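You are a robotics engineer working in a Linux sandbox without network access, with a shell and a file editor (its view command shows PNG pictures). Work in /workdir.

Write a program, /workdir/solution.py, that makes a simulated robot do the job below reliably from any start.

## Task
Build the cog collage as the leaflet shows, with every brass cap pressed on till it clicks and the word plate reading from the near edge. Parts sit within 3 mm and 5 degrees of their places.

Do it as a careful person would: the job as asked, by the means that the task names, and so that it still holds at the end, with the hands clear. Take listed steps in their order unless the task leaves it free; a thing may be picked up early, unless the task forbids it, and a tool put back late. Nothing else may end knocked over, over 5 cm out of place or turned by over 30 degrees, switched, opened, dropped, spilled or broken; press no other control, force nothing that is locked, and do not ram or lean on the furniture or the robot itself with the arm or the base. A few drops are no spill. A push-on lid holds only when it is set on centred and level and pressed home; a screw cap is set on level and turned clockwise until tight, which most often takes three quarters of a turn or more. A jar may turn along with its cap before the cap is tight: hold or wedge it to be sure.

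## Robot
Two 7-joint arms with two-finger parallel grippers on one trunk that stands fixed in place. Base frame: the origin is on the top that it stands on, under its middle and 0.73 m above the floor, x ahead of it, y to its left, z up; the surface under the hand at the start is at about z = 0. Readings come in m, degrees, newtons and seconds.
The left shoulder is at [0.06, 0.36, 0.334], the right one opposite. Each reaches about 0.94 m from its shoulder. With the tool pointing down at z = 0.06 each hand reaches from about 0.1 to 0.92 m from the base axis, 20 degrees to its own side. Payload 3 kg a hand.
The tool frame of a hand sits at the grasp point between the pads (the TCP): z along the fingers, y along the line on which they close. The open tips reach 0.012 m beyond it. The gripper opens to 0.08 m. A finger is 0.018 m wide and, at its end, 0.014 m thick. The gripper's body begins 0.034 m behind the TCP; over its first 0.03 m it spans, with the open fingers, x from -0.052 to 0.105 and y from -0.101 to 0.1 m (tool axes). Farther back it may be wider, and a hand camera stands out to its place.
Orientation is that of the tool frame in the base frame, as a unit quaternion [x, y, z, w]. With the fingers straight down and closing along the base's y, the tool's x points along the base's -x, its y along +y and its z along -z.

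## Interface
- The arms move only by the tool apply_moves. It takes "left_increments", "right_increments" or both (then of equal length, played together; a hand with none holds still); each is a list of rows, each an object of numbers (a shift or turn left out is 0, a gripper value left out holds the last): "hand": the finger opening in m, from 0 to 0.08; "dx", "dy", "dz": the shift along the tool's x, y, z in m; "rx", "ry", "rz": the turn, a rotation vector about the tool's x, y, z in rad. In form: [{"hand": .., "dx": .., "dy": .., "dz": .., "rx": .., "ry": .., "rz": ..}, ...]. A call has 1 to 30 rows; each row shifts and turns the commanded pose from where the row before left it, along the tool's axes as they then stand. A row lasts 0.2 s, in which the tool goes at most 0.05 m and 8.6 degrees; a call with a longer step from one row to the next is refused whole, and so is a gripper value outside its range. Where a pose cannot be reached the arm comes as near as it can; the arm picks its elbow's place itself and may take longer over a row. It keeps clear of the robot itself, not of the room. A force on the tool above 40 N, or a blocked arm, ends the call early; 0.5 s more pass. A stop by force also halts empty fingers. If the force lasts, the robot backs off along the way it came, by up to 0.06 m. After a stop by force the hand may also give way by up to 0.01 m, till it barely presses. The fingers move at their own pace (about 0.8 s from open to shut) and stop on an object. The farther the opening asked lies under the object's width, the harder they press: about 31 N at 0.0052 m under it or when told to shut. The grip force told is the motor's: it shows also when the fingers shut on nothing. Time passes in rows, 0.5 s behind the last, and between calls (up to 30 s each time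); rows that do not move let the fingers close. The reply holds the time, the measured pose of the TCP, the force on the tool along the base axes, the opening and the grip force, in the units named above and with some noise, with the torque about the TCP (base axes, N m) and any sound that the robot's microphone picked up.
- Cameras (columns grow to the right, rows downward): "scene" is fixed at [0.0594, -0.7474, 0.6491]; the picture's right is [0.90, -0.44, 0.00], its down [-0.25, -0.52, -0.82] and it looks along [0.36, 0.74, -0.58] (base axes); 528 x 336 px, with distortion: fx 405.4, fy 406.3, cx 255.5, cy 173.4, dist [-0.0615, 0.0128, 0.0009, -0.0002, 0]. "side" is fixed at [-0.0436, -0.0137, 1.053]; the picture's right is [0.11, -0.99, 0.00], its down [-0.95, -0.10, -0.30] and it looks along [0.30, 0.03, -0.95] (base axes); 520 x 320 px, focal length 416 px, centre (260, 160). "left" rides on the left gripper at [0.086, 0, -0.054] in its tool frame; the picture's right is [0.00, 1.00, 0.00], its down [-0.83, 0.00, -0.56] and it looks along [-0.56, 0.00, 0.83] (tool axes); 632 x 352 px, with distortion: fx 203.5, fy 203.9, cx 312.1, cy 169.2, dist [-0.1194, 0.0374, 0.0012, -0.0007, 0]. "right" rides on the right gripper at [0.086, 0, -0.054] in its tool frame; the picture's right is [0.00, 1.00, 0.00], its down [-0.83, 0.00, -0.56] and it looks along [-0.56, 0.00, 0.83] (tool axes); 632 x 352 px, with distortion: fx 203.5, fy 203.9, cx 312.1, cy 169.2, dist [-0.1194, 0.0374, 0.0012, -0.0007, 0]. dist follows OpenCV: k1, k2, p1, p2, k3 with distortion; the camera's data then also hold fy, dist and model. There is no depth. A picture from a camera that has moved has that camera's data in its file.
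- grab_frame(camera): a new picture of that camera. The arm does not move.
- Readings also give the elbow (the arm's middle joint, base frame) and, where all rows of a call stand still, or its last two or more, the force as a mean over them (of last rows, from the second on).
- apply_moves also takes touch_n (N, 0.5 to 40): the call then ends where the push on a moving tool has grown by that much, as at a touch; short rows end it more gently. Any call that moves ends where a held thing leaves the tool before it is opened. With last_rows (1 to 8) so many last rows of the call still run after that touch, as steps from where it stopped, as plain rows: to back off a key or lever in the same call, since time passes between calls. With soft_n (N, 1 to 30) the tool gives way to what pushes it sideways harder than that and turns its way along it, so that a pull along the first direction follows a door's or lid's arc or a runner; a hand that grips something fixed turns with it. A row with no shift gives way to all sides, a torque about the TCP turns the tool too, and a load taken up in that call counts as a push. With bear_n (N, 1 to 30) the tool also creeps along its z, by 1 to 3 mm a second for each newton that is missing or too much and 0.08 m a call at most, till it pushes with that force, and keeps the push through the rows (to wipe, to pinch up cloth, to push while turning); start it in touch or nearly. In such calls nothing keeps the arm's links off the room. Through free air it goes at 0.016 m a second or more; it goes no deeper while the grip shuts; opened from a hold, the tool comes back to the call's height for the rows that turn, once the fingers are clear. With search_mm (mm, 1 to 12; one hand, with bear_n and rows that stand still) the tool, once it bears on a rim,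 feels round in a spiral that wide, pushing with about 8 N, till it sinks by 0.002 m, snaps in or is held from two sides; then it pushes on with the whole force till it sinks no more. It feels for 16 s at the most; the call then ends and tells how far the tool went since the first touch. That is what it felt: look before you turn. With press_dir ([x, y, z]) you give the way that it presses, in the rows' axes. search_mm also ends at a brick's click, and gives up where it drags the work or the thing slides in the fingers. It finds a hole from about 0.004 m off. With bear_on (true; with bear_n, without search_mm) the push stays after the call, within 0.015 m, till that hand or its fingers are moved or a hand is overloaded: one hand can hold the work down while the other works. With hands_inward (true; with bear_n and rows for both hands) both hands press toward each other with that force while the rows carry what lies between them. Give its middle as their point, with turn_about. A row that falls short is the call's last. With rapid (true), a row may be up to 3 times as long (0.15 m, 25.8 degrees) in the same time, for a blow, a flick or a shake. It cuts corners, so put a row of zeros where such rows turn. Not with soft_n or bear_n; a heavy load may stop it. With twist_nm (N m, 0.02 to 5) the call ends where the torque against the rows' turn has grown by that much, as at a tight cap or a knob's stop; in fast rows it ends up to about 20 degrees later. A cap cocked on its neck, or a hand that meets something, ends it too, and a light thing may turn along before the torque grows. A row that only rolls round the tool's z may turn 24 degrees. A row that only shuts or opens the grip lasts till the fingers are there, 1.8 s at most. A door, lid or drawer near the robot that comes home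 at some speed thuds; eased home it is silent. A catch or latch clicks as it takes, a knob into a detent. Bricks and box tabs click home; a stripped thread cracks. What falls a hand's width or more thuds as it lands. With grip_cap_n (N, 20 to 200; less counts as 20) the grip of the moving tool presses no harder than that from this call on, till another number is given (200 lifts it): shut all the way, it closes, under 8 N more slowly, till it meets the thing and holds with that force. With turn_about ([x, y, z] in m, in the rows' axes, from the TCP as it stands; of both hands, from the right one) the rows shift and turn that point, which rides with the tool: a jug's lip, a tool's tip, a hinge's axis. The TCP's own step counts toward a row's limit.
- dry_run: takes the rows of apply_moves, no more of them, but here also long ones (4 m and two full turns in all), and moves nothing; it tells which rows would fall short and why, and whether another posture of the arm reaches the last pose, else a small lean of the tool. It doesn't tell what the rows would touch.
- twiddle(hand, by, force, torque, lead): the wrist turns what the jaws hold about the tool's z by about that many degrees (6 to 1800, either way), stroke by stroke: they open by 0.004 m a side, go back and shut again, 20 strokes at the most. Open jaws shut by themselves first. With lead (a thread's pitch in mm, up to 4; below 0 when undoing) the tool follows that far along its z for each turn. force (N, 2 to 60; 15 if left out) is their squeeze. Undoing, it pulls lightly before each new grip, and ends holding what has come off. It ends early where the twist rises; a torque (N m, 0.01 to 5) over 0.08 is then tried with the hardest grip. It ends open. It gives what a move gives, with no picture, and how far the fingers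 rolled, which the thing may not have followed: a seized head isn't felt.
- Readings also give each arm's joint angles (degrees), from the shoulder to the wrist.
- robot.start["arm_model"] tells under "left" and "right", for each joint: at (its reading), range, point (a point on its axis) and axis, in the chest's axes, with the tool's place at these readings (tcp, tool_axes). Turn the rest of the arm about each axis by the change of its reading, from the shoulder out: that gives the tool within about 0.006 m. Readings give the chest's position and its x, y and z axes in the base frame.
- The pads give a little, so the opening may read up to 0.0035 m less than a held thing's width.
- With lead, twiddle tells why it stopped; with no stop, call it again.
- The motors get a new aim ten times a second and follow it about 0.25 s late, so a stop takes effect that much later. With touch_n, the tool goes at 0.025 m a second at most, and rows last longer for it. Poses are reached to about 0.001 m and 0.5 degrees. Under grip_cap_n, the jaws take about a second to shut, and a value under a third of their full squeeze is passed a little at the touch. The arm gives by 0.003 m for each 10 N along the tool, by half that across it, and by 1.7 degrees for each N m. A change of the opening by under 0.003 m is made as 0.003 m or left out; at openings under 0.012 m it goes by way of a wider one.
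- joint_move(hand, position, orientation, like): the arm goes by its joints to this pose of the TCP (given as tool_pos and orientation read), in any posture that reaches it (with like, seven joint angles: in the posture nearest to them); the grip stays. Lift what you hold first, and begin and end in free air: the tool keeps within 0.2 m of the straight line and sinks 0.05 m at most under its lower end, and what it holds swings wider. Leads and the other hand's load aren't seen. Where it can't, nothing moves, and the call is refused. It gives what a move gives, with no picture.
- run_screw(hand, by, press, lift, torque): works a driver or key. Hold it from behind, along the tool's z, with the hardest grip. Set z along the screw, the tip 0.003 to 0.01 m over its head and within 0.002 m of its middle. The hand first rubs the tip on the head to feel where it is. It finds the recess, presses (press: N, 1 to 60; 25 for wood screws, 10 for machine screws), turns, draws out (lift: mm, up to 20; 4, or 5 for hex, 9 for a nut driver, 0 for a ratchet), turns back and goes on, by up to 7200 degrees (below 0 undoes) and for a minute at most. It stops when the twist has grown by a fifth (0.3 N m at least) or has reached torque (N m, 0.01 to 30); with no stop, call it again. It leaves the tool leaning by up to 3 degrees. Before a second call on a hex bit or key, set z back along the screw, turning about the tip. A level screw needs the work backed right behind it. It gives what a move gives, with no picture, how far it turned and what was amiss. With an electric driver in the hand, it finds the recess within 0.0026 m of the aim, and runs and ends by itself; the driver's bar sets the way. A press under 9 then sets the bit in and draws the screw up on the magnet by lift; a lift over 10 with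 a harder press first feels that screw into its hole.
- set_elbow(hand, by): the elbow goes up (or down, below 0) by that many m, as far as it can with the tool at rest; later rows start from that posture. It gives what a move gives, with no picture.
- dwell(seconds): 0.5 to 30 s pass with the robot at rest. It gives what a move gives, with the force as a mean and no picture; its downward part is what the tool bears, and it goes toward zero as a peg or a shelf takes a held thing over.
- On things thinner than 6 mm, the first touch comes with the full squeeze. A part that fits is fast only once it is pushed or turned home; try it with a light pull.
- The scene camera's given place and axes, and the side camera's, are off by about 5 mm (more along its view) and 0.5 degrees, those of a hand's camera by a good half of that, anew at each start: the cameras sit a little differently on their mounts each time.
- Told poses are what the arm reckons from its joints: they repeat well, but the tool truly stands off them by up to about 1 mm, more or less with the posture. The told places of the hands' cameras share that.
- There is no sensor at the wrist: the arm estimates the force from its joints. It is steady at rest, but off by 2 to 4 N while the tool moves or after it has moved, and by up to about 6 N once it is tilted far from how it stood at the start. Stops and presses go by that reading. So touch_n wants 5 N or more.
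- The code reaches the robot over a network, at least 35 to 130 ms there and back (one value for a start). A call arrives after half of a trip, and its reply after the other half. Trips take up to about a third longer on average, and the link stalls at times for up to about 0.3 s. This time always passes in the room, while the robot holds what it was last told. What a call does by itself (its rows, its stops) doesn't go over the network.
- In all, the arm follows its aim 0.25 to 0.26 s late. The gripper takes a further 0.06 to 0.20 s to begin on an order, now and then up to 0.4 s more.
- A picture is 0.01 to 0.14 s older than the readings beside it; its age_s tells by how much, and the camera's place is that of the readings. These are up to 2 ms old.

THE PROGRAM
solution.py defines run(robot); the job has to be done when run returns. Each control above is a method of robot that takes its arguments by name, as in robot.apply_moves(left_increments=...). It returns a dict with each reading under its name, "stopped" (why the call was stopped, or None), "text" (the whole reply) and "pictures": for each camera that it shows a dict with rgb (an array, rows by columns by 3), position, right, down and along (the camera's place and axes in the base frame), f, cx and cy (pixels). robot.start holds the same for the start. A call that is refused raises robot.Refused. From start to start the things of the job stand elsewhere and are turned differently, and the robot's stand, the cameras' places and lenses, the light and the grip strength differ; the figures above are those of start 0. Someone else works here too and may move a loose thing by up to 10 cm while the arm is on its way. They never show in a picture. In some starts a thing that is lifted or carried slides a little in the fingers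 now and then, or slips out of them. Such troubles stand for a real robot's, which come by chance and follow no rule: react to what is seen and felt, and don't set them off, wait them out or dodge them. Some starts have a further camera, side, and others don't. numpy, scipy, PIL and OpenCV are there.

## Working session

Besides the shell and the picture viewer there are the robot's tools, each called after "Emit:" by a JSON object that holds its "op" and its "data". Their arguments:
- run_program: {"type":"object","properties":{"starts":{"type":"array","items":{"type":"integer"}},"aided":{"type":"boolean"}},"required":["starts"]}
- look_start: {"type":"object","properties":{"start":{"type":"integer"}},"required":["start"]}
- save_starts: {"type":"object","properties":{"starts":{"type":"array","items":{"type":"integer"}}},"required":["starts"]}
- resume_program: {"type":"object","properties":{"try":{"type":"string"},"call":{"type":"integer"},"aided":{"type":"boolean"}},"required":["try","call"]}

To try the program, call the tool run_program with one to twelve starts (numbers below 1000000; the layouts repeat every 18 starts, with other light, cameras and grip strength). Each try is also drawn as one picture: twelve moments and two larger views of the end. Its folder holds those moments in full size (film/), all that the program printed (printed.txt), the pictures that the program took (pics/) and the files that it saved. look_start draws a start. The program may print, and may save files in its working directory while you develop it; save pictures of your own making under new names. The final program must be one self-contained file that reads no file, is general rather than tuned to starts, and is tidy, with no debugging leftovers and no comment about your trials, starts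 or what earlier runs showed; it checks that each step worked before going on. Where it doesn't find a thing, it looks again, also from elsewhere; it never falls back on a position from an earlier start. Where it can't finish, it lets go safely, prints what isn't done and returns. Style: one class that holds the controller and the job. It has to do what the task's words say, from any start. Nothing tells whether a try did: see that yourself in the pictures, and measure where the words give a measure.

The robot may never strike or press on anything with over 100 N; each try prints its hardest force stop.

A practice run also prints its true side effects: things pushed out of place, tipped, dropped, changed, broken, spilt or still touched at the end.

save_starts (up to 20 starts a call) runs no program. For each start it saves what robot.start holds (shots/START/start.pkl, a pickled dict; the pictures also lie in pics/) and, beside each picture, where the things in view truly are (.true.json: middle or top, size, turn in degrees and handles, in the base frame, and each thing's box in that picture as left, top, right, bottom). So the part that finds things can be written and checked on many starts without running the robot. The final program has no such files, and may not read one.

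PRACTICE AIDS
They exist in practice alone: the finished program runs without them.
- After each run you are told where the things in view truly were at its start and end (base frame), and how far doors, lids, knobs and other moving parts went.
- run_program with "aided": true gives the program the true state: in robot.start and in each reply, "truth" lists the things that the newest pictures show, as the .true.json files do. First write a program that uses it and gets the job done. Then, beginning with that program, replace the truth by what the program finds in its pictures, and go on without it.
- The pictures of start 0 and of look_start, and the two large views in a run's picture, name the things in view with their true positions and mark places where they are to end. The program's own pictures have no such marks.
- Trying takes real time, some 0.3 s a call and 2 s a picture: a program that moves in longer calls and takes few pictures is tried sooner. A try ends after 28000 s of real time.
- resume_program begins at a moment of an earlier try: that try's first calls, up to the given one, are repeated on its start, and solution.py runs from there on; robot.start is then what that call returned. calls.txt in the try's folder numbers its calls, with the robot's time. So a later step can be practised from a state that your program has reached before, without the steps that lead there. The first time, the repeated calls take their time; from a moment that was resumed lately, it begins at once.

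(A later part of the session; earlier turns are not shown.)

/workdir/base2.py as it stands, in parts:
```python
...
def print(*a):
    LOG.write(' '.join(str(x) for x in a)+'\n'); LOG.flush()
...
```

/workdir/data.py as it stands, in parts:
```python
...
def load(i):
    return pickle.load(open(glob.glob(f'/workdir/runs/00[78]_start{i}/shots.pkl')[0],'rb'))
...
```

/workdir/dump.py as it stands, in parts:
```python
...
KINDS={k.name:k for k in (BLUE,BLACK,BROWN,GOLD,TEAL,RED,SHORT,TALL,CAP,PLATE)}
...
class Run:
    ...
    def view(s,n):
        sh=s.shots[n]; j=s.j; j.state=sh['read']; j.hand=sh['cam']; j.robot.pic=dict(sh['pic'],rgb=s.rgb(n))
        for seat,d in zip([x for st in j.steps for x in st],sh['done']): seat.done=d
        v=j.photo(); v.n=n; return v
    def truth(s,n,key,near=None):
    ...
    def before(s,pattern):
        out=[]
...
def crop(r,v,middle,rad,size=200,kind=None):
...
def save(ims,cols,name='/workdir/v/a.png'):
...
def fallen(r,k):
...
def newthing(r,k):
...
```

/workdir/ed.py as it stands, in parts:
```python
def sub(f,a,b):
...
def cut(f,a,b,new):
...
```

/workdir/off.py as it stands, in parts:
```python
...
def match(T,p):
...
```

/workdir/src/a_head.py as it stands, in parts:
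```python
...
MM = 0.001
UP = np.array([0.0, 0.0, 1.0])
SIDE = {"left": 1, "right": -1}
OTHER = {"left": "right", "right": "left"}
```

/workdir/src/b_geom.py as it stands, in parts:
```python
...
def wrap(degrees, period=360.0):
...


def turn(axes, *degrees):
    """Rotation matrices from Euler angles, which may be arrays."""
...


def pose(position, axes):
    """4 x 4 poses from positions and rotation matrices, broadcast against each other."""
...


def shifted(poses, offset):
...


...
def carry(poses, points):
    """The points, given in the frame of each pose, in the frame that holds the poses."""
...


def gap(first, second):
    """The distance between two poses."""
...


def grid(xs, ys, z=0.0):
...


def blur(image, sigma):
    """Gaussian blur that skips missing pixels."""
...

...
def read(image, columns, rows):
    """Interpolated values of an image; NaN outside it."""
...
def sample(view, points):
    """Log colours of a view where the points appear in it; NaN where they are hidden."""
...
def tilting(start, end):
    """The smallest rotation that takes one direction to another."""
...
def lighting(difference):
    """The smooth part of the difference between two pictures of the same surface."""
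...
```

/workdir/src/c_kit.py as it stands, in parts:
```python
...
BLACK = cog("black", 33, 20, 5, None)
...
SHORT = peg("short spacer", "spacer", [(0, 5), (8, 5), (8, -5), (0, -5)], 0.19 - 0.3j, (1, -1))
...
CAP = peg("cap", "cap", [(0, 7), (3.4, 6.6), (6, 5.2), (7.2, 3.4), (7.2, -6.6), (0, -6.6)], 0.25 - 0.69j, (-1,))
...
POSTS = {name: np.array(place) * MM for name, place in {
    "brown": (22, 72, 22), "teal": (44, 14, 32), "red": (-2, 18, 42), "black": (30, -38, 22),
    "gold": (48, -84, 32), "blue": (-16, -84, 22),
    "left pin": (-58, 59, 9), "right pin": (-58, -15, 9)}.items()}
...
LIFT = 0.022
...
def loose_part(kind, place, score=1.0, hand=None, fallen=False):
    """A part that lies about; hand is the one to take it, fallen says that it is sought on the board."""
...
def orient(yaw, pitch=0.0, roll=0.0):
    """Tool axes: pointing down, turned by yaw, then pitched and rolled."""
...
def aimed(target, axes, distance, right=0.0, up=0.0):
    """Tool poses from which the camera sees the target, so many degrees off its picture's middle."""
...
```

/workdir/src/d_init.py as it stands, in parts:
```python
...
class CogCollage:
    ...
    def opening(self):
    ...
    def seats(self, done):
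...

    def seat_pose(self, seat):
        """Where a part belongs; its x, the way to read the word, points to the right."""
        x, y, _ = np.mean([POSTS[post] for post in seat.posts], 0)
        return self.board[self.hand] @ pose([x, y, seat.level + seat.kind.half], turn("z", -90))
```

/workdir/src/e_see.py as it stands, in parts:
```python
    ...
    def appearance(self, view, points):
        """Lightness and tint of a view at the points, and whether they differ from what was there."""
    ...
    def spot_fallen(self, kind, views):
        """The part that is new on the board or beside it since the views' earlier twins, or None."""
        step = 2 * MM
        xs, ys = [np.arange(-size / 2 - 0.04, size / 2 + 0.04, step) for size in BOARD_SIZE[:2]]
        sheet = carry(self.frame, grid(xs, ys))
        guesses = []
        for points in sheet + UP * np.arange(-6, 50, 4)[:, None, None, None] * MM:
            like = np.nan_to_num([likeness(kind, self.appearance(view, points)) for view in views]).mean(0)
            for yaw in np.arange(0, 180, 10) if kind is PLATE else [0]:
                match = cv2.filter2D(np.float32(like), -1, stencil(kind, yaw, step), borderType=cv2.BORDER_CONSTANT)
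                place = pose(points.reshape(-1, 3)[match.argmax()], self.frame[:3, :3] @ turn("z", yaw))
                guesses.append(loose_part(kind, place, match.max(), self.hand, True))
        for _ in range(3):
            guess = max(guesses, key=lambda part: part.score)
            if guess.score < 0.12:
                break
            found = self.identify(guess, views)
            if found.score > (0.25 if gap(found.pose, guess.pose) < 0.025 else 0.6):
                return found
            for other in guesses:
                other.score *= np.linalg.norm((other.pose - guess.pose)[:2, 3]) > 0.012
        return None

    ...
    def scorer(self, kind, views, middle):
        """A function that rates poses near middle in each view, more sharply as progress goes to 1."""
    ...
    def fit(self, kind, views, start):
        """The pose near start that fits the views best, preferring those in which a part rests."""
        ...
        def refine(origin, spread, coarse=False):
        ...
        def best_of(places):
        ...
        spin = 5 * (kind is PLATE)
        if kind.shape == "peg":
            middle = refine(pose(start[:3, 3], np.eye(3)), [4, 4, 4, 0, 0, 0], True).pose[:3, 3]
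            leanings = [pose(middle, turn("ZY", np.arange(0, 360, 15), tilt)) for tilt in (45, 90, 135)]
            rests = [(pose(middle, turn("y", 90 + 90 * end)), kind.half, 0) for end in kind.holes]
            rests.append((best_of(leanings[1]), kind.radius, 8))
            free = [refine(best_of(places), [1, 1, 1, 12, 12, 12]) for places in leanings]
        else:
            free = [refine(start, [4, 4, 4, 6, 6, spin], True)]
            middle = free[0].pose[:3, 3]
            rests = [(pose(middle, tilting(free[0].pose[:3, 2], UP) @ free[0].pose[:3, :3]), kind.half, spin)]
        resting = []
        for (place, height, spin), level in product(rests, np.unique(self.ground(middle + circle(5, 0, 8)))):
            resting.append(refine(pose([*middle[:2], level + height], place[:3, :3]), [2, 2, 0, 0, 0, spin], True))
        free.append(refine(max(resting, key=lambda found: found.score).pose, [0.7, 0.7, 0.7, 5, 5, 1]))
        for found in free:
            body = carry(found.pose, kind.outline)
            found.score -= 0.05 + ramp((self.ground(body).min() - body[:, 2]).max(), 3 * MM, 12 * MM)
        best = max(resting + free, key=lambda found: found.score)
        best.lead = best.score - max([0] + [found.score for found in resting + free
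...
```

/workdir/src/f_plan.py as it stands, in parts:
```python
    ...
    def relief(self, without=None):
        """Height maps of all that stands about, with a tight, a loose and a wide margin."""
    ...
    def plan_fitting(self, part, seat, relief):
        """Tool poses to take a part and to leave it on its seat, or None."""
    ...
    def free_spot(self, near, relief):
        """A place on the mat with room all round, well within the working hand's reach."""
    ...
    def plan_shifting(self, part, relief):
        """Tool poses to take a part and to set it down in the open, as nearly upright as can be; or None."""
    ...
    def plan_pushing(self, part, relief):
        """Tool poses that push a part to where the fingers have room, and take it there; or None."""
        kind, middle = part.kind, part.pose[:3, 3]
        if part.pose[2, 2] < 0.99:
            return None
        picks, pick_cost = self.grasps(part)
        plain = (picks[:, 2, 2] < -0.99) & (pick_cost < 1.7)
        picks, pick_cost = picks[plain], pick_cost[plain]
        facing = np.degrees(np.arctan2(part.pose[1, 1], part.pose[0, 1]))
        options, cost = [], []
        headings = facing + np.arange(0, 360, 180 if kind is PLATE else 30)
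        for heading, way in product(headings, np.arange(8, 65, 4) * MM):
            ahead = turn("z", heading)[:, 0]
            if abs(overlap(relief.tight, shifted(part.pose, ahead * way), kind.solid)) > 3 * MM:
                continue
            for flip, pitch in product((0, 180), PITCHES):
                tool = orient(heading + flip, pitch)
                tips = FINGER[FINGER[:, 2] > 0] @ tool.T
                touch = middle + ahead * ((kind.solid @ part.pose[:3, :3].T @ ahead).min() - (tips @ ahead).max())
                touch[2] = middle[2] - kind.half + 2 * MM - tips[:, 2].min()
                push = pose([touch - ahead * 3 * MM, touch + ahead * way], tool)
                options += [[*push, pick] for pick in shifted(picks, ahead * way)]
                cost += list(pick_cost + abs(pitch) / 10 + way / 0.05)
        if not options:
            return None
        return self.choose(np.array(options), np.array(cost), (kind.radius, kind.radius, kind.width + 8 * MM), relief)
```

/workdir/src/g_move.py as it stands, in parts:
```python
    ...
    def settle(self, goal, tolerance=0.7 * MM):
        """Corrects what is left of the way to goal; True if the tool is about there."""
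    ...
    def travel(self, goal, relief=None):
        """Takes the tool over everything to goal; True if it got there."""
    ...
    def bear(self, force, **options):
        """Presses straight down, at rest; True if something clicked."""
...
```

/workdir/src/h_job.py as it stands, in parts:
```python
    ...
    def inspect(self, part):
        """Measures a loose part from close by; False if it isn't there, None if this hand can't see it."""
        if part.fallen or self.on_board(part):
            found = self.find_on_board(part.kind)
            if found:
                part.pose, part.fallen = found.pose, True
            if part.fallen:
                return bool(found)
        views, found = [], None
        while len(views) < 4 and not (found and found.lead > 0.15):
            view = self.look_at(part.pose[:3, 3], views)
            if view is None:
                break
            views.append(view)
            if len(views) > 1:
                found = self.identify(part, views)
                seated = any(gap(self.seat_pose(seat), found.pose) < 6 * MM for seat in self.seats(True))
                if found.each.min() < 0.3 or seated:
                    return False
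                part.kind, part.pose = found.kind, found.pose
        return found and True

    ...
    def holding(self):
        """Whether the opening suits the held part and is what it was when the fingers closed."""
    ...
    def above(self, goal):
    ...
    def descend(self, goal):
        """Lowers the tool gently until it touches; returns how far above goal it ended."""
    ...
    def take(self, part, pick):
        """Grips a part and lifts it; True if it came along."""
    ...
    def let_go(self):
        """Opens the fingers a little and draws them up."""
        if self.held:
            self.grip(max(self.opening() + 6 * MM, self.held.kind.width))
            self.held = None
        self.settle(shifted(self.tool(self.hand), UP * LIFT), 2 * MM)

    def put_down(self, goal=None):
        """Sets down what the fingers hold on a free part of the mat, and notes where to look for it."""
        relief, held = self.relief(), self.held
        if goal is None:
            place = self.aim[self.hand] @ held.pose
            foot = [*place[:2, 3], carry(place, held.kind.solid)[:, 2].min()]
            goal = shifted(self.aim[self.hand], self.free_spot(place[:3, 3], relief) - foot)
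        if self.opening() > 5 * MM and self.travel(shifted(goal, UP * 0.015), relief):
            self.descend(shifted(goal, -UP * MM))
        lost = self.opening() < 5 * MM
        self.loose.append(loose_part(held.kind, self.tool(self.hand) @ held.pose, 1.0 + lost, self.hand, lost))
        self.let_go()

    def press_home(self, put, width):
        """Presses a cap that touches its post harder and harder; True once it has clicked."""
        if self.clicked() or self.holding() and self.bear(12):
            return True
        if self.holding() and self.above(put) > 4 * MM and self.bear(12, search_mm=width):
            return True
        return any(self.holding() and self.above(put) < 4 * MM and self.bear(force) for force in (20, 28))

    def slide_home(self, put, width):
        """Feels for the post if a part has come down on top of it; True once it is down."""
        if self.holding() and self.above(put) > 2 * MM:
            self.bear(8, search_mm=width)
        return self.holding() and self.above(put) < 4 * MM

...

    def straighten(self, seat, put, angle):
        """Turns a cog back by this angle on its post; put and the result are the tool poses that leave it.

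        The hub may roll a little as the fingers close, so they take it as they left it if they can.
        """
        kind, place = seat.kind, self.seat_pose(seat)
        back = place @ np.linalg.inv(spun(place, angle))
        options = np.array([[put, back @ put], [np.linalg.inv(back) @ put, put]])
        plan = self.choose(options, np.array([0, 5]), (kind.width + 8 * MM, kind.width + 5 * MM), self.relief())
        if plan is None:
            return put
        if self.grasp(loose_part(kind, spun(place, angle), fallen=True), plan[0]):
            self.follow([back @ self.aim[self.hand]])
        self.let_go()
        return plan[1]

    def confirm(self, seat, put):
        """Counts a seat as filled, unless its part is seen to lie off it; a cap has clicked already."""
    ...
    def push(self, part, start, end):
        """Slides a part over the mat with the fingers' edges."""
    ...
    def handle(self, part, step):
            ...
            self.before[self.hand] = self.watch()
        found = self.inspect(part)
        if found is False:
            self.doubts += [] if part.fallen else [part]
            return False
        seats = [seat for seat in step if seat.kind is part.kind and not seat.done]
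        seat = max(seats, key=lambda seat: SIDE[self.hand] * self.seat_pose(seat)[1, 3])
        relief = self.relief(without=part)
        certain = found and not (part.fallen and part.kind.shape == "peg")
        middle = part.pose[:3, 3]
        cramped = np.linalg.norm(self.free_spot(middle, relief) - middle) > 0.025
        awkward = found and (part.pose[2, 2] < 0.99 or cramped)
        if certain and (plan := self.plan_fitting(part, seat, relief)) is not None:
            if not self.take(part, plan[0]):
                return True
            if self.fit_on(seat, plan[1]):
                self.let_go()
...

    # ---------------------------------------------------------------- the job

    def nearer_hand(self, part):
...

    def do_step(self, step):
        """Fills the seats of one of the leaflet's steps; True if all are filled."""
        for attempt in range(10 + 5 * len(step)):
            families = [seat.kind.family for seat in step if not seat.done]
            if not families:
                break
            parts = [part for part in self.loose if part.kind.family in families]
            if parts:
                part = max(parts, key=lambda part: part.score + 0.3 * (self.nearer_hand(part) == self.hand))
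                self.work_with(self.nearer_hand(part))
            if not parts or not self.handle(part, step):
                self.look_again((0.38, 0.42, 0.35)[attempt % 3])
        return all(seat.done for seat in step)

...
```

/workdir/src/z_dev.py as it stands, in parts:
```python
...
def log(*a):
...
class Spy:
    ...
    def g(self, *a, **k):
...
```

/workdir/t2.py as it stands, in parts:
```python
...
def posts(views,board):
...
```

View /tmp/o.png

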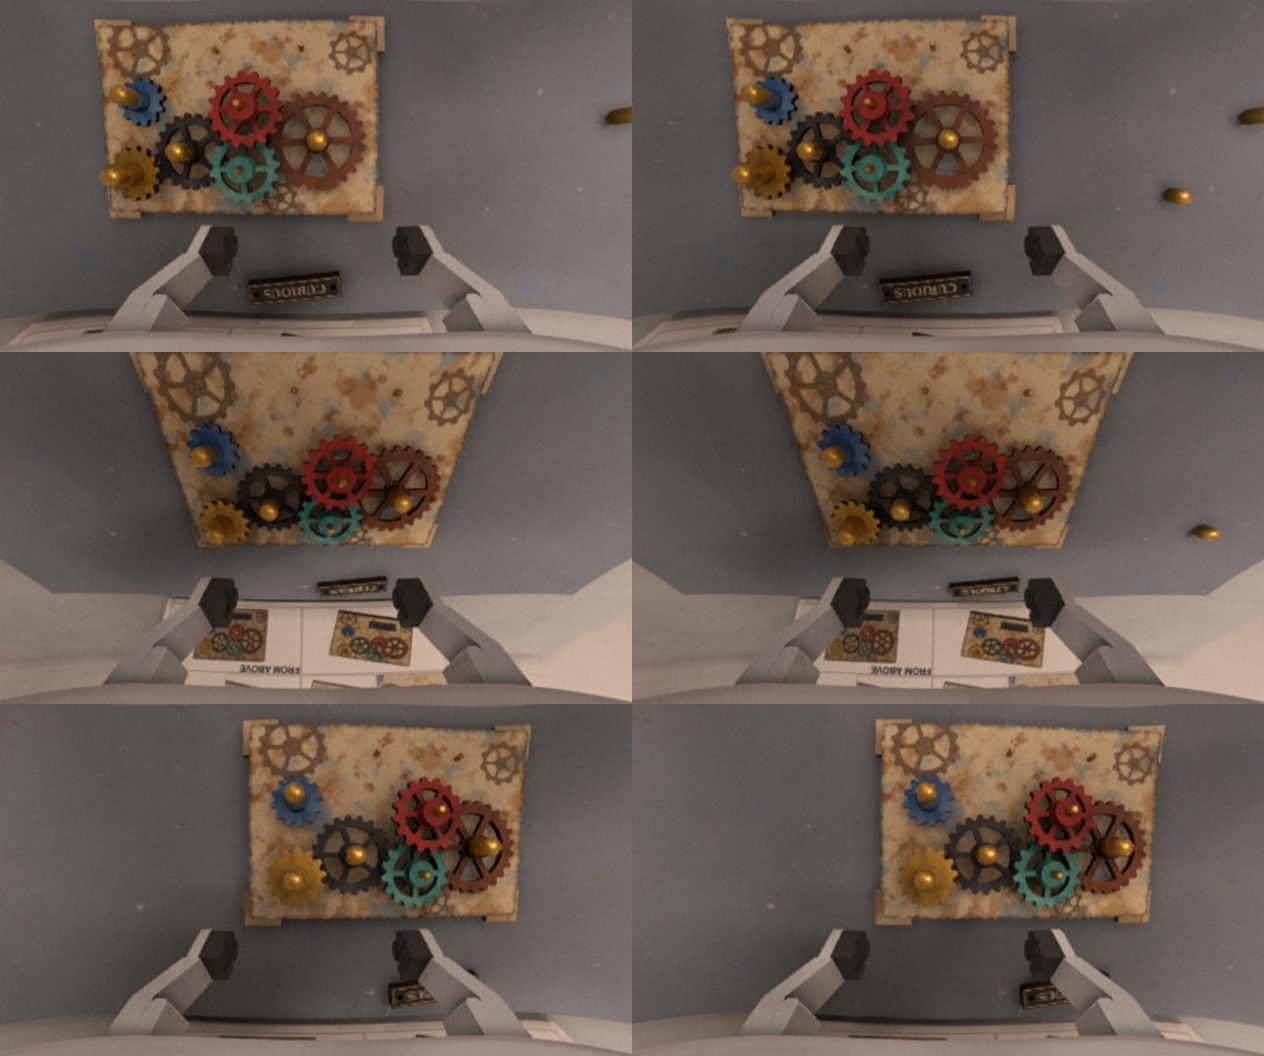

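```bash
cd /workdir && cat > t25.py <<'E'
from dump import *
r=Run('021_start47')
k=[i for i,e in enumerate(r.events) if e[0]=='fallen' and e[2][0]==140][0]
print(r.events[k])
kind,V=fallen(r,k)
ims=[]
for v in V:
    print((v.camera-v.before.camera)[:3,3]*1000)
    P=carry(r.j.frame,grid(np.arange(-.1,.1,.0005),np.arange(-.14,.14,.0005),0.03))
    look=r.j.appearance(v,P)
    ims.append(np.uint8(np.nan_to_num(look.new)*255)[...,None].repeat(3,2))
save(ims,3)
E
OMP_NUM_THREADS=1 python t25.py
```

```text
('fallen', 'cap', [140, 141, 142], [131, 132, 133])
[ 1.17  0.78 -0.06]
[1.27 1.61 0.67]
[ 0.3   0.22 -0.4 ]
```

View /workdir/v/a.png

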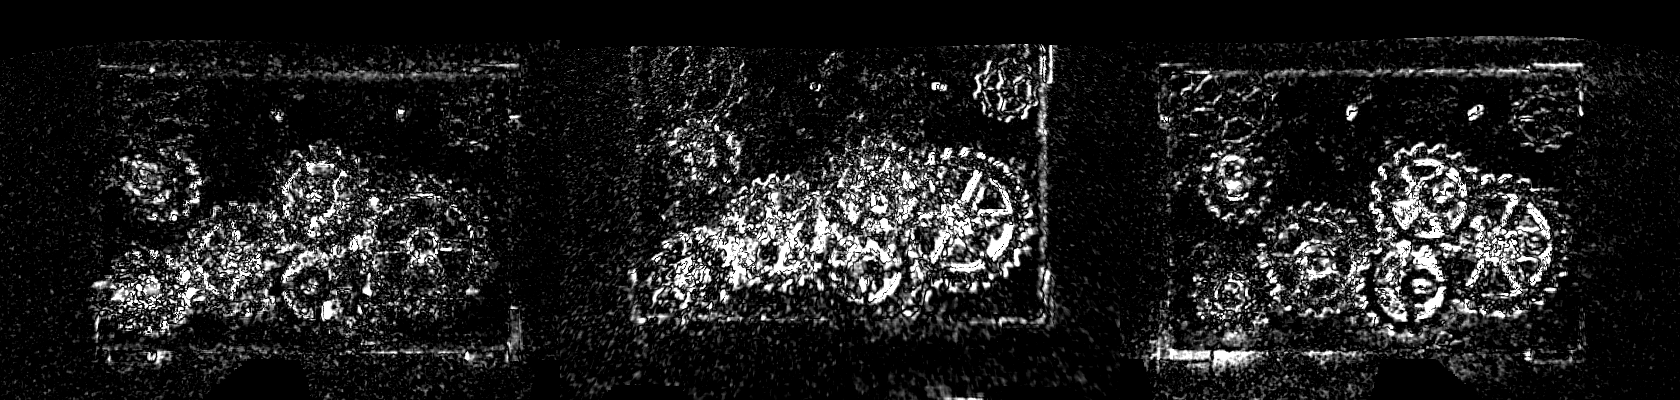

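```bash
cd /workdir && cat t21.py; sed -n 50,70p dump.py; ls runs; nproc; free -g | head -2
```

```text
from dump import *
import re
for name in sys.argv[1:]:
    r=Run(name); seen=set(); print(name)
    for k,e in enumerate(r.events):
        if e[0]!='fallen' or os.environ.get('K','') not in e[1]: continue
        t=newthing(r,k); key=(e[1],t and tuple(np.round(t['centre'],2)),tuple(e[3]))
        if key in seen: continue
        seen.add(key); kind,V=fallen(r,k)
        f=r.j.spot_fallen(kind,V)
        if f is None: print(k,kind.name,'none',t and (t['name'],t['centre'],t['tilt'])); continue
        c=np.array(t['centre']) if t else f.pose[:3,3]
        print(k,kind.name,'%-6s'%(t['name'][:5] if t else 'PHANT'),c.round(3),'id %.2f'%f.score,((f.pose[:3,3]-c)*1e3).round(1),'tilt %.0f/%s'%(np.degrees(np.arccos(np.clip(f.pose[2,2],-1,1))),t and t['tilt']),f.each)
    if 'spacer' in key: key='spacer'
    T=[t for n in e[2] for t in r.shots[n]['truth'] or [] if 'centre' in t and key in t['name'] and abs(t['centre'][0]-r.j.frame[0,3])<.125 and abs(t['centre'][1]-r.j.frame[1,3])<.165
       and not any(o['name']==t['name'] and np.allclose(o['centre'],t['centre'],atol=.003) for o in old)]
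    return T[0] if T else None
def dcrop(r,v,middle,rad,size=160):
    t=np.linspace(-rad,rad,size); sight=middle-v.camera[:3,3]; across=unit(np.cross(v.camera[:3,1],sight))
    fr=pose(v.camera[:3,3],np.stack([across,np.cross(unit(sight),across),unit(sight)],1))
    P=carry(fr,grid(t,t,np.linalg.norm(sight))).transpose(1,0,2)
    im=cv2.remap(r.rgb(v.n),*[np.float32(a) for a in project(v,P)],cv2.INTER_LINEAR)
    d=sample(v,P)-sample(v.before,on_level(v.camera[:3,3],P,r.j.frame[2,3]))
    return np.vstack([im,np.uint8(np.clip(128+250*np.nan_to_num(d),0,255))])
002_start0
003_start0
004_start0
005_start7
005_start8
006_start7
007_start0
007_start1
007_start2
007_start3
007_start4
007_start5
007_start6
007_start7
007_start8
008_start10
008_start11
008_start12
008_start13
008_start14
008_start15
008_start16
008_start17
008_start9
009_start3
010_start0
010_start7
011_start0
011_start7
012_start23
012_start26
012_start31
012_start32
013_start13
013_start5
014_start5
015_start5
016_start5
017_start13
017_start5
018_start19
018_start20
018_start21
018_start27
018_start33
018_start34
019_start36
019_start40
019_start42
019_start43
019_start44
019_start46
020_start41
020_start47
020_start48
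020_start49
020_start50
020_start53
021_start38
021_start40
021_start42
021_start47
2
               total        used        free      shared  buff/cache   available
Mem:               3           0           3           0           0           3
```

```bash
cd /workdir && cat > t26.py <<'E'
# collects positive and negative watch pairs
from dump import *
import json
out=[]
for name in sorted(os.listdir('runs')):
    if not os.path.exists(f'runs/{name}/dump.pkl') or name<'013': continue
    try: r=Run(name)
    except Exception as e: print(name,'skip',e); continue
    def tool(n):
        s=r.shots[n]; h=s['cam']; return pose(s['read'][h+'_tool_pos'],Rotation.from_quat(s['read'][h+'_orientation']).as_matrix())
    trip=[]
    for n in range(len(r.shots)-2):
        h=r.shots[n]['cam']
        want=[aimed(r.j.frame[:3,3]+[0,y*SIDE[h],0],orient(0,p),0.18,up=14) for y,p in ((0.07,30),(0,2),(-0.07,30))]
        if all(r.shots[n+i]['cam']==h and np.abs(tool(n+i)-want[i]).max()<0.02 for i in range(3)): trip.append(n)
    def state(n):
        T={}
        for i in range(3):
            for t in r.shots[n+i]['truth'] or []:
                if 'centre' in t and abs(t['centre'][0]-r.j.frame[0,3])<.135 and abs(t['centre'][1]-r.j.frame[1,3])<.175 and ('cog' in t['name'] or 'cap' in t['name'] or 'plate' in t['name']): T[(t['name'],tuple(t['centre']))]=t
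        return list(T.values())
    def same(A,B):
        return all(any(a['name']==b['name'] and np.allclose(a['centre'],b['centre'],atol=.0021) and abs(wrap(a['yaw']-b['yaw']))<3 for b in B) for a in A)
    neg=0
    for a,b in zip(trip,trip[1:]):
        if r.shots[a]['cam']==r.shots[b]['cam'] and same(state(a),state(b)) and same(state(b),state(a)):
            out.append(dict(run=name,type='neg',a=a,b=b,done=sum(r.shots[b]['done']))); neg+=1
    seen=set(); pos=0
    for k,e in enumerate(r.events):
        if e[0]!='fallen' or len(e[2])!=3 or e[2][0] not in trip or e[3][0] not in trip: continue
        t=newthing(r,k); key=(e[1],t and tuple(np.round(t['centre'],2)),tuple(e[3]))
        if key in seen or not t: continue
        seen.add(key); pos+=1
        out.append(dict(run=name,type='pos',a=e[3][0],b=e[2][0],kind=e[1],centre=list(t['centre']),tilt=t['tilt'],yaw=t['yaw']))
    print(name,len(trip),pos,neg)
json.dump(out,open('pairs.json','w'))
import collections
print(collections.Counter((o['type'],o.get('kind') or o['done']) for o in out))
E
OMP_NUM_THREADS=1 python t26.py
```

```text
013_start13 0 0 0
013_start5 0 0 0
017_start13 41 13 13
017_start5 46 15 21
018_start19 39 10 13
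018_start20 26 10 4
018_start21 26 10 6
018_start27 26 10 6
018_start33 30 10 7
018_start34 26 10 6
019_start36 26 10 6
019_start40 26 10 6
019_start42 26 10 6
019_start43 28 10 6
019_start44 26 10 6
019_start46 26 10 6
020_start41 27 10 5
020_start47 29 11 6
020_start48 27 10 6
020_start49 26 10 6
020_start50 26 10 6
020_start53 26 10 6
021_start38 27 10 4
021_start40 10 3 2
021_start42 27 10 7
021_start47 26 9 8
Counter({('pos', 'short spacer'): 51, ('neg', 5): 41, ('pos', 'tall spacer'): 25, ('neg', 3): 24, ('pos', 'black cog'): 24, ('pos', 'blue cog'): 24, ('pos', 'brown cog'): 24, ('pos', 'teal cog'): 24, ('pos', 'gold cog'): 23, ('pos', 'red cog'): 23, ('pos', 'word plate'): 23, ('neg', 1): 22, ('neg', 6): 22, ('neg', 9): 22, ('neg', 4): 19, ('neg', 8): 12, ('neg', 7): 3, ('neg', 13): 2, ('neg', 15): 1})
```

```bash
cd /workdir && python - <<'E'
s=open('t26.py').read()
s=s.replace("    seen=set(); pos=0\n","""    for a,b in zip(trip,trip[1:]):
        A,B=state(a),state(b)
        new=[t for t in B if not same([t],A)]
        if r.shots[a]['cam']==r.shots[b]['cam'] and len(new)==1 and 'cap' in new[0]['name'] and same(A,B):
            out.append(dict(run=name,type='pos',a=a,b=b,kind='cap',centre=list(new[0]['centre']),tilt=new[0]['tilt'],yaw=0,use_a=1))
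    seen=set(); pos=0
""")
open('t26.py','w').write(s)
E
OMP_NUM_THREADS=1 python t26.py | tail -1
cat > t27.py <<'E'
# python t27.py variant part nparts
from dump import *
import json
variant=sys.argv[1]
P=json.load(open('pairs.json'))
def prep(v,vb):
    v.colour-=lighting(v.colour-vb.colour); v.before=vb
if os.path.exists(f'var_{variant}.py'): exec(open(f'var_{variant}.py').read())
res=[]; cur=None; cnt={}
for o in P:
    if o['type']=='neg':
        if o['done']<5 and o['done']!=3: continue
        kinds=[CAP] if o['done']>=6 else [SHORT]
    else: kinds=[KINDS[o['kind']]]
    key=(o['type'],kinds[0].name); cnt[key]=cnt.get(key,0)+1
    if kinds[0].shape!='peg' and cnt[key]%4 and not o['run'].startswith('017'): continue
    if o['type']=='neg' and kinds[0] is SHORT and cnt[key]%2: continue
    if cur!=o['run']: r=Run(o['run']); cur=o['run']
    V=[]
    for i in range(3):
        v=r.view(o['b']+i); vb=r.view(o['a']+i); prep(v,vb); V.append(v)
    for kind in kinds:
        got=[]; ident=r.j.identify
        def spy(g,views):
            f=ident(g,views); got.append((g.score,f.score)); return f
        r.j.identify=spy; f=r.j.spot_fallen(kind,V); del r.j.identify
        err=None if f is None or o['type']=='neg' else ((f.pose[:3,3]-o['centre'])*1e3).round(1).tolist()
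        res.append(dict(o,kind=kind.name,got=np.round(got,2).tolist(),score=f and round(float(f.score),2),err=err))
json.dump(res,open(f'res_{variant}.json','w'))
E
cat > t28.py <<'E'
import json,sys,numpy as np
for v in sys.argv[1:]:
    R=json.load(open(f'res_{v}.json')); print('==',v)
    for k in sorted({(o['type'],o['kind']) for o in R}):
        S=[o for o in R if (o['type'],o['kind'])==k]
        if k[0]=='neg': print(k,len(S),'false',[o['score'] for o in S if o['score']],'guess',np.percentile([max([g[0] for g in o['got']]+[0]) for o in S],[50,90,100]).round(2),'id',np.percentile([max([g[1] for g in o['got']]+[0]) for o in S],[50,90,100]).round(2))
        else:
            F=[o for o in S if o['score']]; e=np.array([np.linalg.norm(o['err']) for o in F])
            print(k,len(S),'missed',len(S)-len(F),'err',np.percentile(e,[50,90,100]).round(1),'>4mm',(e>4).sum(),'score',np.percentile([o['score'] for o in F],[0,10,50]).round(2),'guess',np.percentile([o['got'][-1][0] for o in F],[0,10,50]).round(2))
E
cat > var_reg.py <<'E'
def prep(v,vb):
    v.colour-=lighting(v.colour-vb.colour); v.before=vb
    P=carry(r.j.frame,grid(np.arange(-.09,.09,.0005),np.arange(-.13,.13,.0005),0.005))
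    a,b=[np.nan_to_num(x-blur(x,6)) for x in (sample(w,P).mean(-1) for w in (v,vb))]
    (dc,dr),_=cv2.phaseCorrelate(a,b,cv2.createHanningWindow(a.shape[::-1],cv2.CV_32F))
    vb.camera=shifted(vb.camera,-r.j.frame[:3,:3]@[dr*.0005,dc*.0005,0])
    for w in (v,vb): w.colour=blur(w.colour,0.6)+0*w.colour
E
cat > var_flow.py <<'E'
def prep(v,vb):
    v.colour-=lighting(v.colour-vb.colour)
    a,b=[np.uint8(np.clip(128+70*np.nan_to_num(w.colour.mean(-1)),0,255)) for w in (v,vb)]
    flow=cv2.calcOpticalFlowFarneback(a,b,None,0.5,2,61,3,5,1.1,0)
    rows,cols=np.indices(a.shape)
    v.before=Record(colour=read(vb.colour,cols+flow[...,0],rows+flow[...,1]),camera=v.camera,lens=v.lens)
E
(OMP_NUM_THREADS=1 timeout 1500 python t27.py base > /tmp/b.txt 2>&1 &) ; time OMP_NUM_THREADS=1 timeout 570 python t27.py reg
```

```text
Counter({('pos', 'cap'): 113, ('pos', 'short spacer'): 51, ('neg', 5): 41, ('pos', 'tall spacer'): 25, ('neg', 3): 24, ('pos', 'black cog'): 24, ('pos', 'blue cog'): 24, ('pos', 'brown cog'): 24, ('pos', 'teal cog'): 24, ('pos', 'gold cog'): 23, ('pos', 'red cog'): 23, ('pos', 'word plate'): 23, ('neg', 1): 22, ('neg', 6): 22, ('neg', 9): 22, ('neg', 4): 19, ('neg', 8): 12, ('neg', 7): 3, ('neg', 13): 2, ('neg', 15): 1})
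Still running in the background as job /tmp/bash_jobs.1000/96cfcc134d2f (pid 7120).
```

```bash
cd /workdir && ps aux | grep t27 | head -3; cat > t29.py <<'E'
from dump import *
r=Run('021_start40')
for ns in ([31,32],[34,35],[37,38],[40,41],[34,35,33,36]):
    V=[r.view(n) for n in ns]
    start=pose([.3413,.1902,.0179],turn('z',-90))
    sc=r.j.scorer(BLACK,V,start[:3,3])
    c=np.array(r.truth(ns[-1],'black')['centre'])
    cand=pose(c,turn('ZY',np.arange(0,360,10),14.5))
    s=sc(cand); b=s.mean(0).argmax()
    f=r.j.fit(BLACK,V,start)
    print(ns,'true-ish',b*10,s[:,b],'fit',f.pose[:3,3],f.pose[:3,2],f.each,round(f.score,2))
ims=[crop(r,r.view(n),c,0.055,260,BLACK) for n in (34,35,33,36)]
save(ims,4)
E
OMP_NUM_THREADS=1 python t29.py; grep -h "< identify.*cog\|< identify word" runs/0{18,19,20,21}*/log.txt | grep -v "^        " | sed -E 's/.*identify (\S+ [a-z]+)P.*tilt([0-9]+)\) s([0-9.]+) .*/\1 \2 \3/' | sort | awk '{k=$1" "$2; a[k]=a[k]" "$4 ($3>0?"(t"$3")":"")} END{for(k in a) print k, a[k]}'
```

```text
agent     7130  0.0  0.0   7696  3216 ?        S    09:29   0:00 timeout 1500 python t27.py base
agent     7156  0.0  0.0   4320  2644 ?        S    09:38   0:00 grep t27
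[31, 32] true-ish 150 [0.47 0.82] fit [0.34 0.19 0.02] [0. 0. 1.] [0.43 0.67] 0.55
[34, 35] true-ish 150 [0.85 0.48] fit [0.34 0.19 0.02] [0. 0. 1.] [0.65 0.45] 0.55
[37, 38] true-ish 150 [0.47 0.87] fit [0.34 0.19 0.02] [0. 0. 1.] [0.42 0.65] 0.54
[40, 41] true-ish 150 [0.85 0.47] fit [0.34 0.19 0.02] [-0.17  0.13  0.98] [0.79 0.4 ] 0.54
[34, 35, 33, 36] true-ish 150 [0.85 0.48 0.79 0.64] fit [0.34 0.19 0.03] [-0.19  0.16  0.97] [0.79 0.45 0.78 0.63] 0.61
word plate  0.16 0.75 0.75 0.75 0.76 0.76 0.76 0.76 0.77 0.77 0.77 0.77 0.77 0.78 0.78 0.78 0.78 0.78 0.78 0.78 0.79 0.79 0.79 0.79 0.79 0.79 0.79 0.79 0.79 0.79 0.8 0.8 0.8 0.8 0.8 0.8 0.8 0.8 0.81 0.81 0.81 0.81 0.81 0.81 0.82 0.82 0.82 0.82 0.82 0.83 0.83 0.83 0.75(t1)
teal cog  0.95 0.96 0.96 0.96 0.96 0.96 0.96 0.96 0.96 0.96 0.97 0.97 0.97 0.97 0.97 0.97 0.97 0.97 0.97 0.97 0.97 0.97 0.97 0.98 0.98 0.98 0.98 0.98 0.98 0.98 0.98 0.98 0.92(t15) 0.92(t20)
blue cog  0.0 0.0 0.91 0.92 0.92 0.93 0.94 0.94 0.94 0.94 0.94 0.94 0.95 0.95 0.95 0.95 0.95 0.96 0.96 0.96 0.96 0.96 0.96 0.97 0.97
red cog  0.95 0.96 0.96 0.96 0.96 0.96 0.96 0.96 0.96 0.97 0.97 0.97 0.97 0.97 0.97 0.97 0.97 0.97 0.97 0.98 0.98 0.98 0.98
brown cog  0.08 0.93 0.93 0.94 0.94 0.94 0.94 0.94 0.94 0.95 0.95 0.95 0.95 0.95 0.95 0.95 0.95 0.95 0.96 0.96 0.96 0.96 0.96
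gold cog  0.96 0.97 0.97 0.98 0.98 0.98 0.98 0.98 0.98 0.98 0.99 0.99 0.99 0.99 0.99 0.99 0.99 0.99 0.99 0.99 0.99
black cog  0.54 0.55 0.57 0.75 0.78 0.79 0.79 0.8 0.81 0.81 0.82 0.82 0.83 0.83 0.83 0.83 0.83 0.83 0.84 0.84 0.84 0.84 0.84 0.85 0.85 0.85 0.86 0.86 0.86 0.87 0.87 0.88 0.79(t11) 0.54(t12) 0.79(t12)
```

View /workdir/v/a.png

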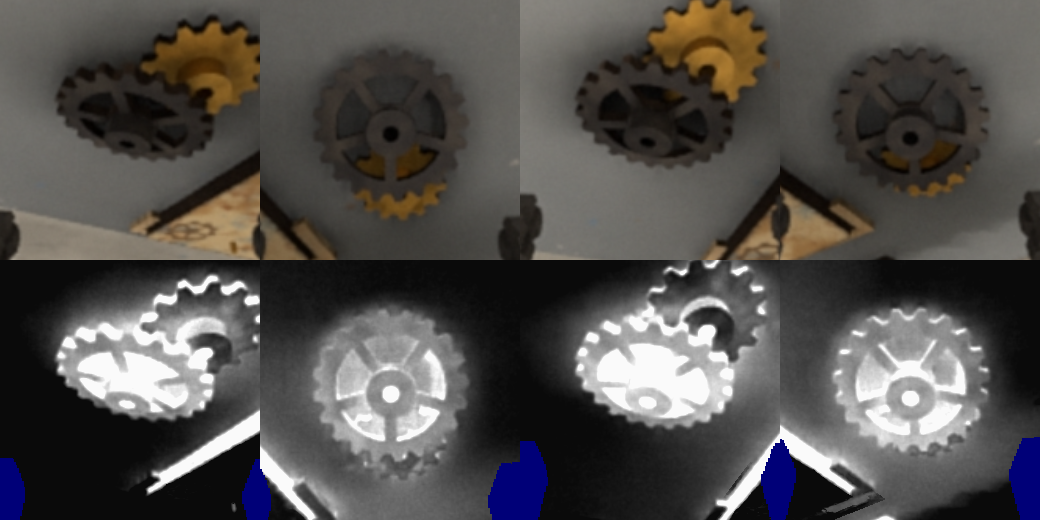

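```bash
cd /workdir && cp -r src /tmp/src_021 && python - <<'E'
import sys; sys.path.insert(0,'/workdir')
from ed import *
sub('src/e_see.py',"""            free = [refine(start, [4, 4, 4, 6, 6, spin], True)]
            middle = free[0].pose[:3, 3]
""","""            free = [refine(start, [4, 4, 4, 6, 6, spin], True)]
            free.append(refine(shifted(free[0].pose, UP * 5 * MM), [3, 3, 2, 9, 9, spin], True))
            middle = free[0].pose[:3, 3]
""")
E
OMP_NUM_THREADS=1 python t29.py; cat ed.py; cat /tmp/b.txt; ls res_*
```

```text
[31, 32] true-ish 150 [0.47 0.82] fit [0.34 0.19 0.02] [0. 0. 1.] [0.43 0.67] 0.55
[34, 35] true-ish 150 [0.85 0.48] fit [0.34 0.19 0.02] [0. 0. 1.] [0.65 0.45] 0.55
[37, 38] true-ish 150 [0.47 0.87] fit [0.34 0.19 0.02] [0. 0. 1.] [0.42 0.65] 0.54
[40, 41] true-ish 150 [0.85 0.47] fit [0.34 0.19 0.02] [-0.17  0.13  0.98] [0.79 0.4 ] 0.54
[34, 35, 33, 36] true-ish 150 [0.85 0.48 0.79 0.64] fit [0.34 0.19 0.03] [-0.19  0.16  0.97] [0.79 0.45 0.78 0.63] 0.61
def sub(f,a,b):
    f='/workdir/src/'+f; s=open(f).read(); assert s.count(a)==1,(f,a,s.count(a)); open(f,'w').write(s.replace(a,b))
def cut(f,a,b,new):
    f='/workdir/src/'+f; s=open(f).read(); assert s.count(a)==1,(f,a,s.count(a)); i=s.index(a); j=s.index(b,i); open(f,'w').write(s[:i]+new+s[j:])Traceback (most recent call last):
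  File "<stdin>", line 3, in <module>
  File "/workdir/ed.py", line 2, in sub
    f='/workdir/src/'+f; s=open(f).read(); assert s.count(a)==1,(f,a,s.count(a)); open(f,'w').write(s.replace(a,b))
                           ~~~~^^^
FileNotFoundError: [Errno 2] No such file or directory: '/workdir/src/src/e_see.py'
ls: cannot access 'res_*': No such file or directory
```

```bash
cd /workdir && python - <<'E'
import sys; sys.path.insert(0,'/workdir')
from ed import *
sub('e_see.py',"""            free = [refine(start, [4, 4, 4, 6, 6, spin], True)]
            middle = free[0].pose[:3, 3]
""","""            free = [refine(start, [4, 4, 4, 6, 6, spin], True)]
            free.append(refine(shifted(free[0].pose, UP * 5 * MM), [3, 3, 2, 9, 9, spin], True))
            middle = free[0].pose[:3, 3]
""")
E
OMP_NUM_THREADS=1 python t29.py
sed -i 's/^json.dump(res/    json.dump(res/' t27.py; tail -3 t27.py; (OMP_NUM_THREADS=1 nohup python t27.py reg > /tmp/r.txt 2>&1 &)
```

```text
[31, 32] true-ish 150 [0.47 0.82] fit [0.34 0.19 0.02] [0. 0. 1.] [0.43 0.67] 0.55
[34, 35] true-ish 150 [0.85 0.48] fit [0.34 0.19 0.02] [0. 0. 1.] [0.65 0.45] 0.55
[37, 38] true-ish 150 [0.47 0.87] fit [0.34 0.19 0.02] [0. 0. 1.] [0.42 0.65] 0.54
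[40, 41] true-ish 150 [0.85 0.47] fit [0.34 0.19 0.02] [-0.17  0.13  0.98] [0.79 0.4 ] 0.54
[34, 35, 33, 36] true-ish 150 [0.85 0.48 0.79 0.64] fit [0.34 0.19 0.03] [-0.22  0.13  0.97] [0.86 0.48 0.79 0.65] 0.64
        err=None if f is None or o['type']=='neg' else ((f.pose[:3,3]-o['centre'])*1e3).round(1).tolist()
        res.append(dict(o,kind=kind.name,got=np.round(got,2).tolist(),score=f and round(float(f.score),2),err=err))
    json.dump(res,open(f'res_{variant}.json','w'))
```

```bash
cd /workdir && python - <<'E'
import sys; sys.path.insert(0,'/workdir')
from ed import *
sub('e_see.py',"""            free.append(refine(shifted(free[0].pose, UP * 5 * MM), [3, 3, 2, 9, 9, spin], True))
            middle = free[0].pose[:3, 3]
            rests = [(pose(middle, tilting(free[0].pose[:3, 2], UP) @ free[0].pose[:3, :3]), kind.half, spin)]
""","""            middle, level = free[0].pose[:3, 3], tilting(free[0].pose[:3, 2], UP) @ free[0].pose[:3, :3]
            rests = [(pose(middle, level), kind.half, spin)]
            heading = np.arange(0, 360, 15)
            propped = pose(middle + UP * np.array([0, 3, 6])[:, None, None] * MM, turn("ZYZ", heading, 15, -heading) @ level)
            free.append(refine(best_of(propped.reshape(-1, 4, 4)), [1.5, 1.5, 1.5, 4, 4, spin / 2]))
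""")
E
OMP_NUM_THREADS=1 python t29.py
```

```text
[31, 32] true-ish 150 [0.47 0.82] fit [0.34 0.19 0.03] [-0.24  0.12  0.96] [0.48 0.84] 0.61
[34, 35] true-ish 150 [0.85 0.48] fit [0.34 0.19 0.03] [-0.21  0.12  0.97] [0.86 0.49] 0.62
[37, 38] true-ish 150 [0.47 0.87] fit [0.34 0.19 0.03] [-0.23  0.14  0.96] [0.48 0.87] 0.62
[40, 41] true-ish 150 [0.85 0.47] fit [0.34 0.19 0.03] [-0.21  0.11  0.97] [0.86 0.47] 0.62
[34, 35, 33, 36] true-ish 150 [0.85 0.48 0.79 0.64] fit [0.34 0.19 0.03] [-0.21  0.13  0.97] [0.86 0.48 0.79 0.65] 0.64
```

```bash
cd /workdir && python - <<'E'
import glob,re,collections
D=collections.defaultdict(list)
for f in sorted(glob.glob('runs/0[12]*_start*/log.txt')):
    if f<'runs/012': continue
    L=open(f).read().split('\n'); kind=None
    for i,l in enumerate(L):
        m=re.search(r'> take (.*?)P\(',l)
        if m: kind=m[1].split()[-1]
        m=re.match(r'\s*> put_down T\(\S+ \S+ (\S+)\|',l)
        if m:
            for x in L[i+1:i+12]:
                if '< put_down' in x: break
                if 'touch_n' in x:
                    D[kind].append(round(float(re.search(r'T\(\S+ \S+ (\S+)\|',x)[1])-float(m[1]),1))
for k,v in D.items(): print(k,len(v),sorted(v))
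E
```

```text
cog 36 [-0.9, -0.9, -0.8, -0.8, -0.8, -0.8, -0.7, -0.7, -0.7, -0.7, -0.7, -0.7, -0.6, -0.5, -0.5, -0.4, -0.4, -0.4, -0.4, -0.3, -0.3, -0.3, -0.3, -0.3, -0.3, -0.2, -0.2, -0.1, -0.1, 0.0, 0.0, 0.0, 0.1, 0.3, 0.3, 12.2]
spacer 19 [-1.1, -1.0, -1.0, -0.8, -0.7, -0.6, -0.5, -0.4, -0.4, -0.3, -0.2, -0.2, -0.1, 0.2, 0.3, 0.8, 0.9, 1.1, 4.3]
cap 81 [-1.5, -1.5, -1.3, -1.1, -0.9, -0.9, -0.9, -0.9, -0.8, -0.7, -0.7, -0.7, -0.7, -0.7, -0.6, -0.6, -0.6, -0.6, -0.5, -0.5, -0.5, -0.5, -0.5, -0.5, -0.4, -0.4, -0.4, -0.4, -0.4, -0.4, -0.4, -0.4, -0.4, -0.4, -0.3, -0.3, -0.2, -0.2, -0.2, -0.2, -0.2, -0.2, -0.2, -0.1, -0.1, 0.0, 0.0, 0.0, 0.0, 0.0, 0.1, 0.1, 0.2, 0.2, 0.2, 0.2, 0.3, 0.3, 0.3, 0.4, 0.4, 0.4, 0.4, 0.5, 0.5, 0.5, 0.6, 0.6, 0.6, 0.6, 0.7, 0.7, 0.8, 0.8, 0.8, 0.9, 1.9, 2.1, 2.2, 2.3, 4.9]
plate 15 [-0.9, -0.8, -0.7, -0.7, -0.6, -0.6, -0.5, -0.4, -0.4, -0.2, -0.2, 0.0, 0.0, 0.2, 0.3]
```

```bash
cd /workdir && python - <<'E'
import sys; sys.path.insert(0,'/workdir')
from ed import *
sub('e_see.py',"""            heading = np.arange(0, 360, 15)
            propped = pose(middle + UP * np.array([0, 3, 6])[:, None, None] * MM, turn("ZYZ", heading, 15, -heading) @ level)
            free.append(refine(best_of(propped.reshape(-1, 4, 4)), [1.5, 1.5, 1.5, 4, 4, spin / 2]))
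""","""            heading, rise = np.array(list(product(np.arange(0, 360, 15), (0, 3 * MM, 6 * MM)))).T
            propped = pose(middle + np.outer(rise, UP), turn("ZYZ", heading, 15, -heading) @ level)
            free.append(refine(best_of(propped), [1.5, 1.5, 1.5, 4, 4, spin / 2]))
""")
sub('e_see.py',"""            if found.score > (0.25 if gap(found.pose, guess.pose) < 0.025 else 0.6):
""","""            if found.score > (0.25 if gap(found.pose, guess.pose) < 0.025 else 0.6) and not self.seated(found):
""")
sub('d_init.py',"""    def seat_pose(self, seat):""","""    def seated(self, part):
        \"\"\"Whether a sighting is only of a part that has been fitted already.\"\"\"
        return any(gap(self.seat_pose(seat), part.pose) < 8 * MM for seat in self.seats(True)
                   if seat.kind.shape == part.kind.shape)

    def seat_pose(self, seat):""")
sub('h_job.py',"""                seated = any(gap(self.seat_pose(seat), found.pose) < 6 * MM for seat in self.seats(True))
                if found.each.min() < 0.3 or seated:
""","""                if found.each.min() < 0.3 or self.seated(found):
""")
sub('h_job.py',"not (found and found.lead > 0.15):","not (found and found.lead > 0.15 and found.score > 0.7):")
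cut('h_job.py',"    def put_down(self, goal=None):","    def press_home",'''    def at_free_spot(self):
        """The tool pose, turned as it is now, that stands the held part on a free place."""
        place = self.aim[self.hand] @ self.held.pose
        foot = [*place[:2, 3], carry(place, self.held.kind.solid)[:, 2].min()]
        return shifted(self.aim[self.hand], self.free_spot(place[:3, 3], self.relief()) - foot)

    def lower_at(self, goal):
        """Lowers the held part at goal, unless it is lost; False if it comes down on something else."""
        arrived = self.opening() > 5 * MM and self.travel(shifted(goal, UP * LIFT))
        return not arrived or self.descend(shifted(goal, -UP * MM)) < 3.5 * MM

    def put_down(self, goal):
        """Sets down what the fingers hold, and notes where to look for it."""
        held = self.held
        if not self.lower_at(goal):
            self.loose.append(loose_part(held.kind, goal @ held.pose, 0.0))  # It stands for what is in the way.
            self.lower_at(self.at_free_spot())
        lost = self.opening() < 5 * MM
        self.loose.append(loose_part(held.kind, self.tool(self.hand) @ held.pose, 1.0 + lost, self.hand, lost))
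        self.let_go()

''')
cut('h_job.py',"    def slide_home(self, put, width):","    def straighten",'''    def slide_home(self, put, width, free):
        """Feels for the post, whose end is free above put; True once the part is on it.

        A part that binds on the way down is left to drop: drawn up again, it would lift the board.
        """
        if self.holding() and self.above(put) > 2 * MM:
            self.bear(8, search_mm=width)
        return self.holding() and self.above(put) < free - 5 * MM

    def fit_on(self, seat, put):
        """Lowers the held part over its post; True if it went on."""
        put = shifted(put, self.seat_pose(seat)[:3, 3] - (put @ self.held.pose)[:3, 3])
        free = POSTS[seat.posts[0]][2] - seat.level
        over = shifted(put, UP * (free + 5 * MM))
        if self.travel(over):
            for width in (4, 7):
                if self.holding() and self.settle(over) and self.holding():
                    self.descend(shifted(put, -UP * MM))
                    if self.press_home(put, width) if seat.kind is CAP else self.slide_home(put, width, free):
                        return True
        return False

''')
cut('h_job.py',"        certain = found and not","    # ---------------------------------------------------------------- the job",'''        middle, upright = part.pose[:3, 3], part.pose[2, 2] > 0.99
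        certain = found and upright and not (part.fallen and part.kind.shape == "peg")
        cramped = np.linalg.norm(self.free_spot(middle, relief) - middle) > 0.025
        awkward = found and (cramped or not upright)
        if certain and (plan := self.plan_fitting(part, seat, relief)) is not None:
            if self.take(part, plan[0]):
                if self.fit_on(seat, plan[1]):
                    self.let_go()
                    self.confirm(seat, plan[1])
                else:
                    self.put_down(self.at_free_spot())
                return True
        elif awkward and (plan := self.plan_shifting(part, relief)) is not None:
            if self.take(part, plan[0]):
                self.put_down(plan[1])
                return True
        elif awkward and upright and (plan := self.plan_pushing(part, relief)) is not None:
            self.push(part, *plan[:2])
            return True
        else:
            part.hand, part.fallen = OTHER[self.hand], False
        part.score -= 0.3
        return part.score > 0.2

''')
sub('f_plan.py',"""        if part.pose[2, 2] < 0.99:
            return None
""","")
sub('h_job.py',"""                part = max(parts, key=lambda part: part.score + 0.3 * (self.nearer_hand(part) == self.hand))
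""","""                part = max(parts, key=self.urgency)
""")
sub('h_job.py',"""    def do_step(self, step):""","""    def urgency(self, part):
        \"\"\"Fallen parts come first, then those that were seen well and lie on the working hand's side.\"\"\"
        return part.fallen, part.score + 0.25 * (self.nearer_hand(part) == self.hand)

    def do_step(self, step):""")
sub('h_job.py',"""            if self.held:
                self.put_down()
""","""            if self.held:
                self.put_down(self.at_free_spot())
""")
E
sleep 420; ls res_*; python t28.py base reg; cat /tmp/b.txt /tmp/r.txt
```

```text
res_reg.jsonTraceback (most recent call last):
  File "/workdir/t28.py", line 3, in <module>
    R=json.load(open(f'res_{v}.json')); print('==',v)
                ~~~~^^^^^^^^^^^^^^^^^
FileNotFoundError: [Errno 2] No such file or directory: 'res_base.json'
```

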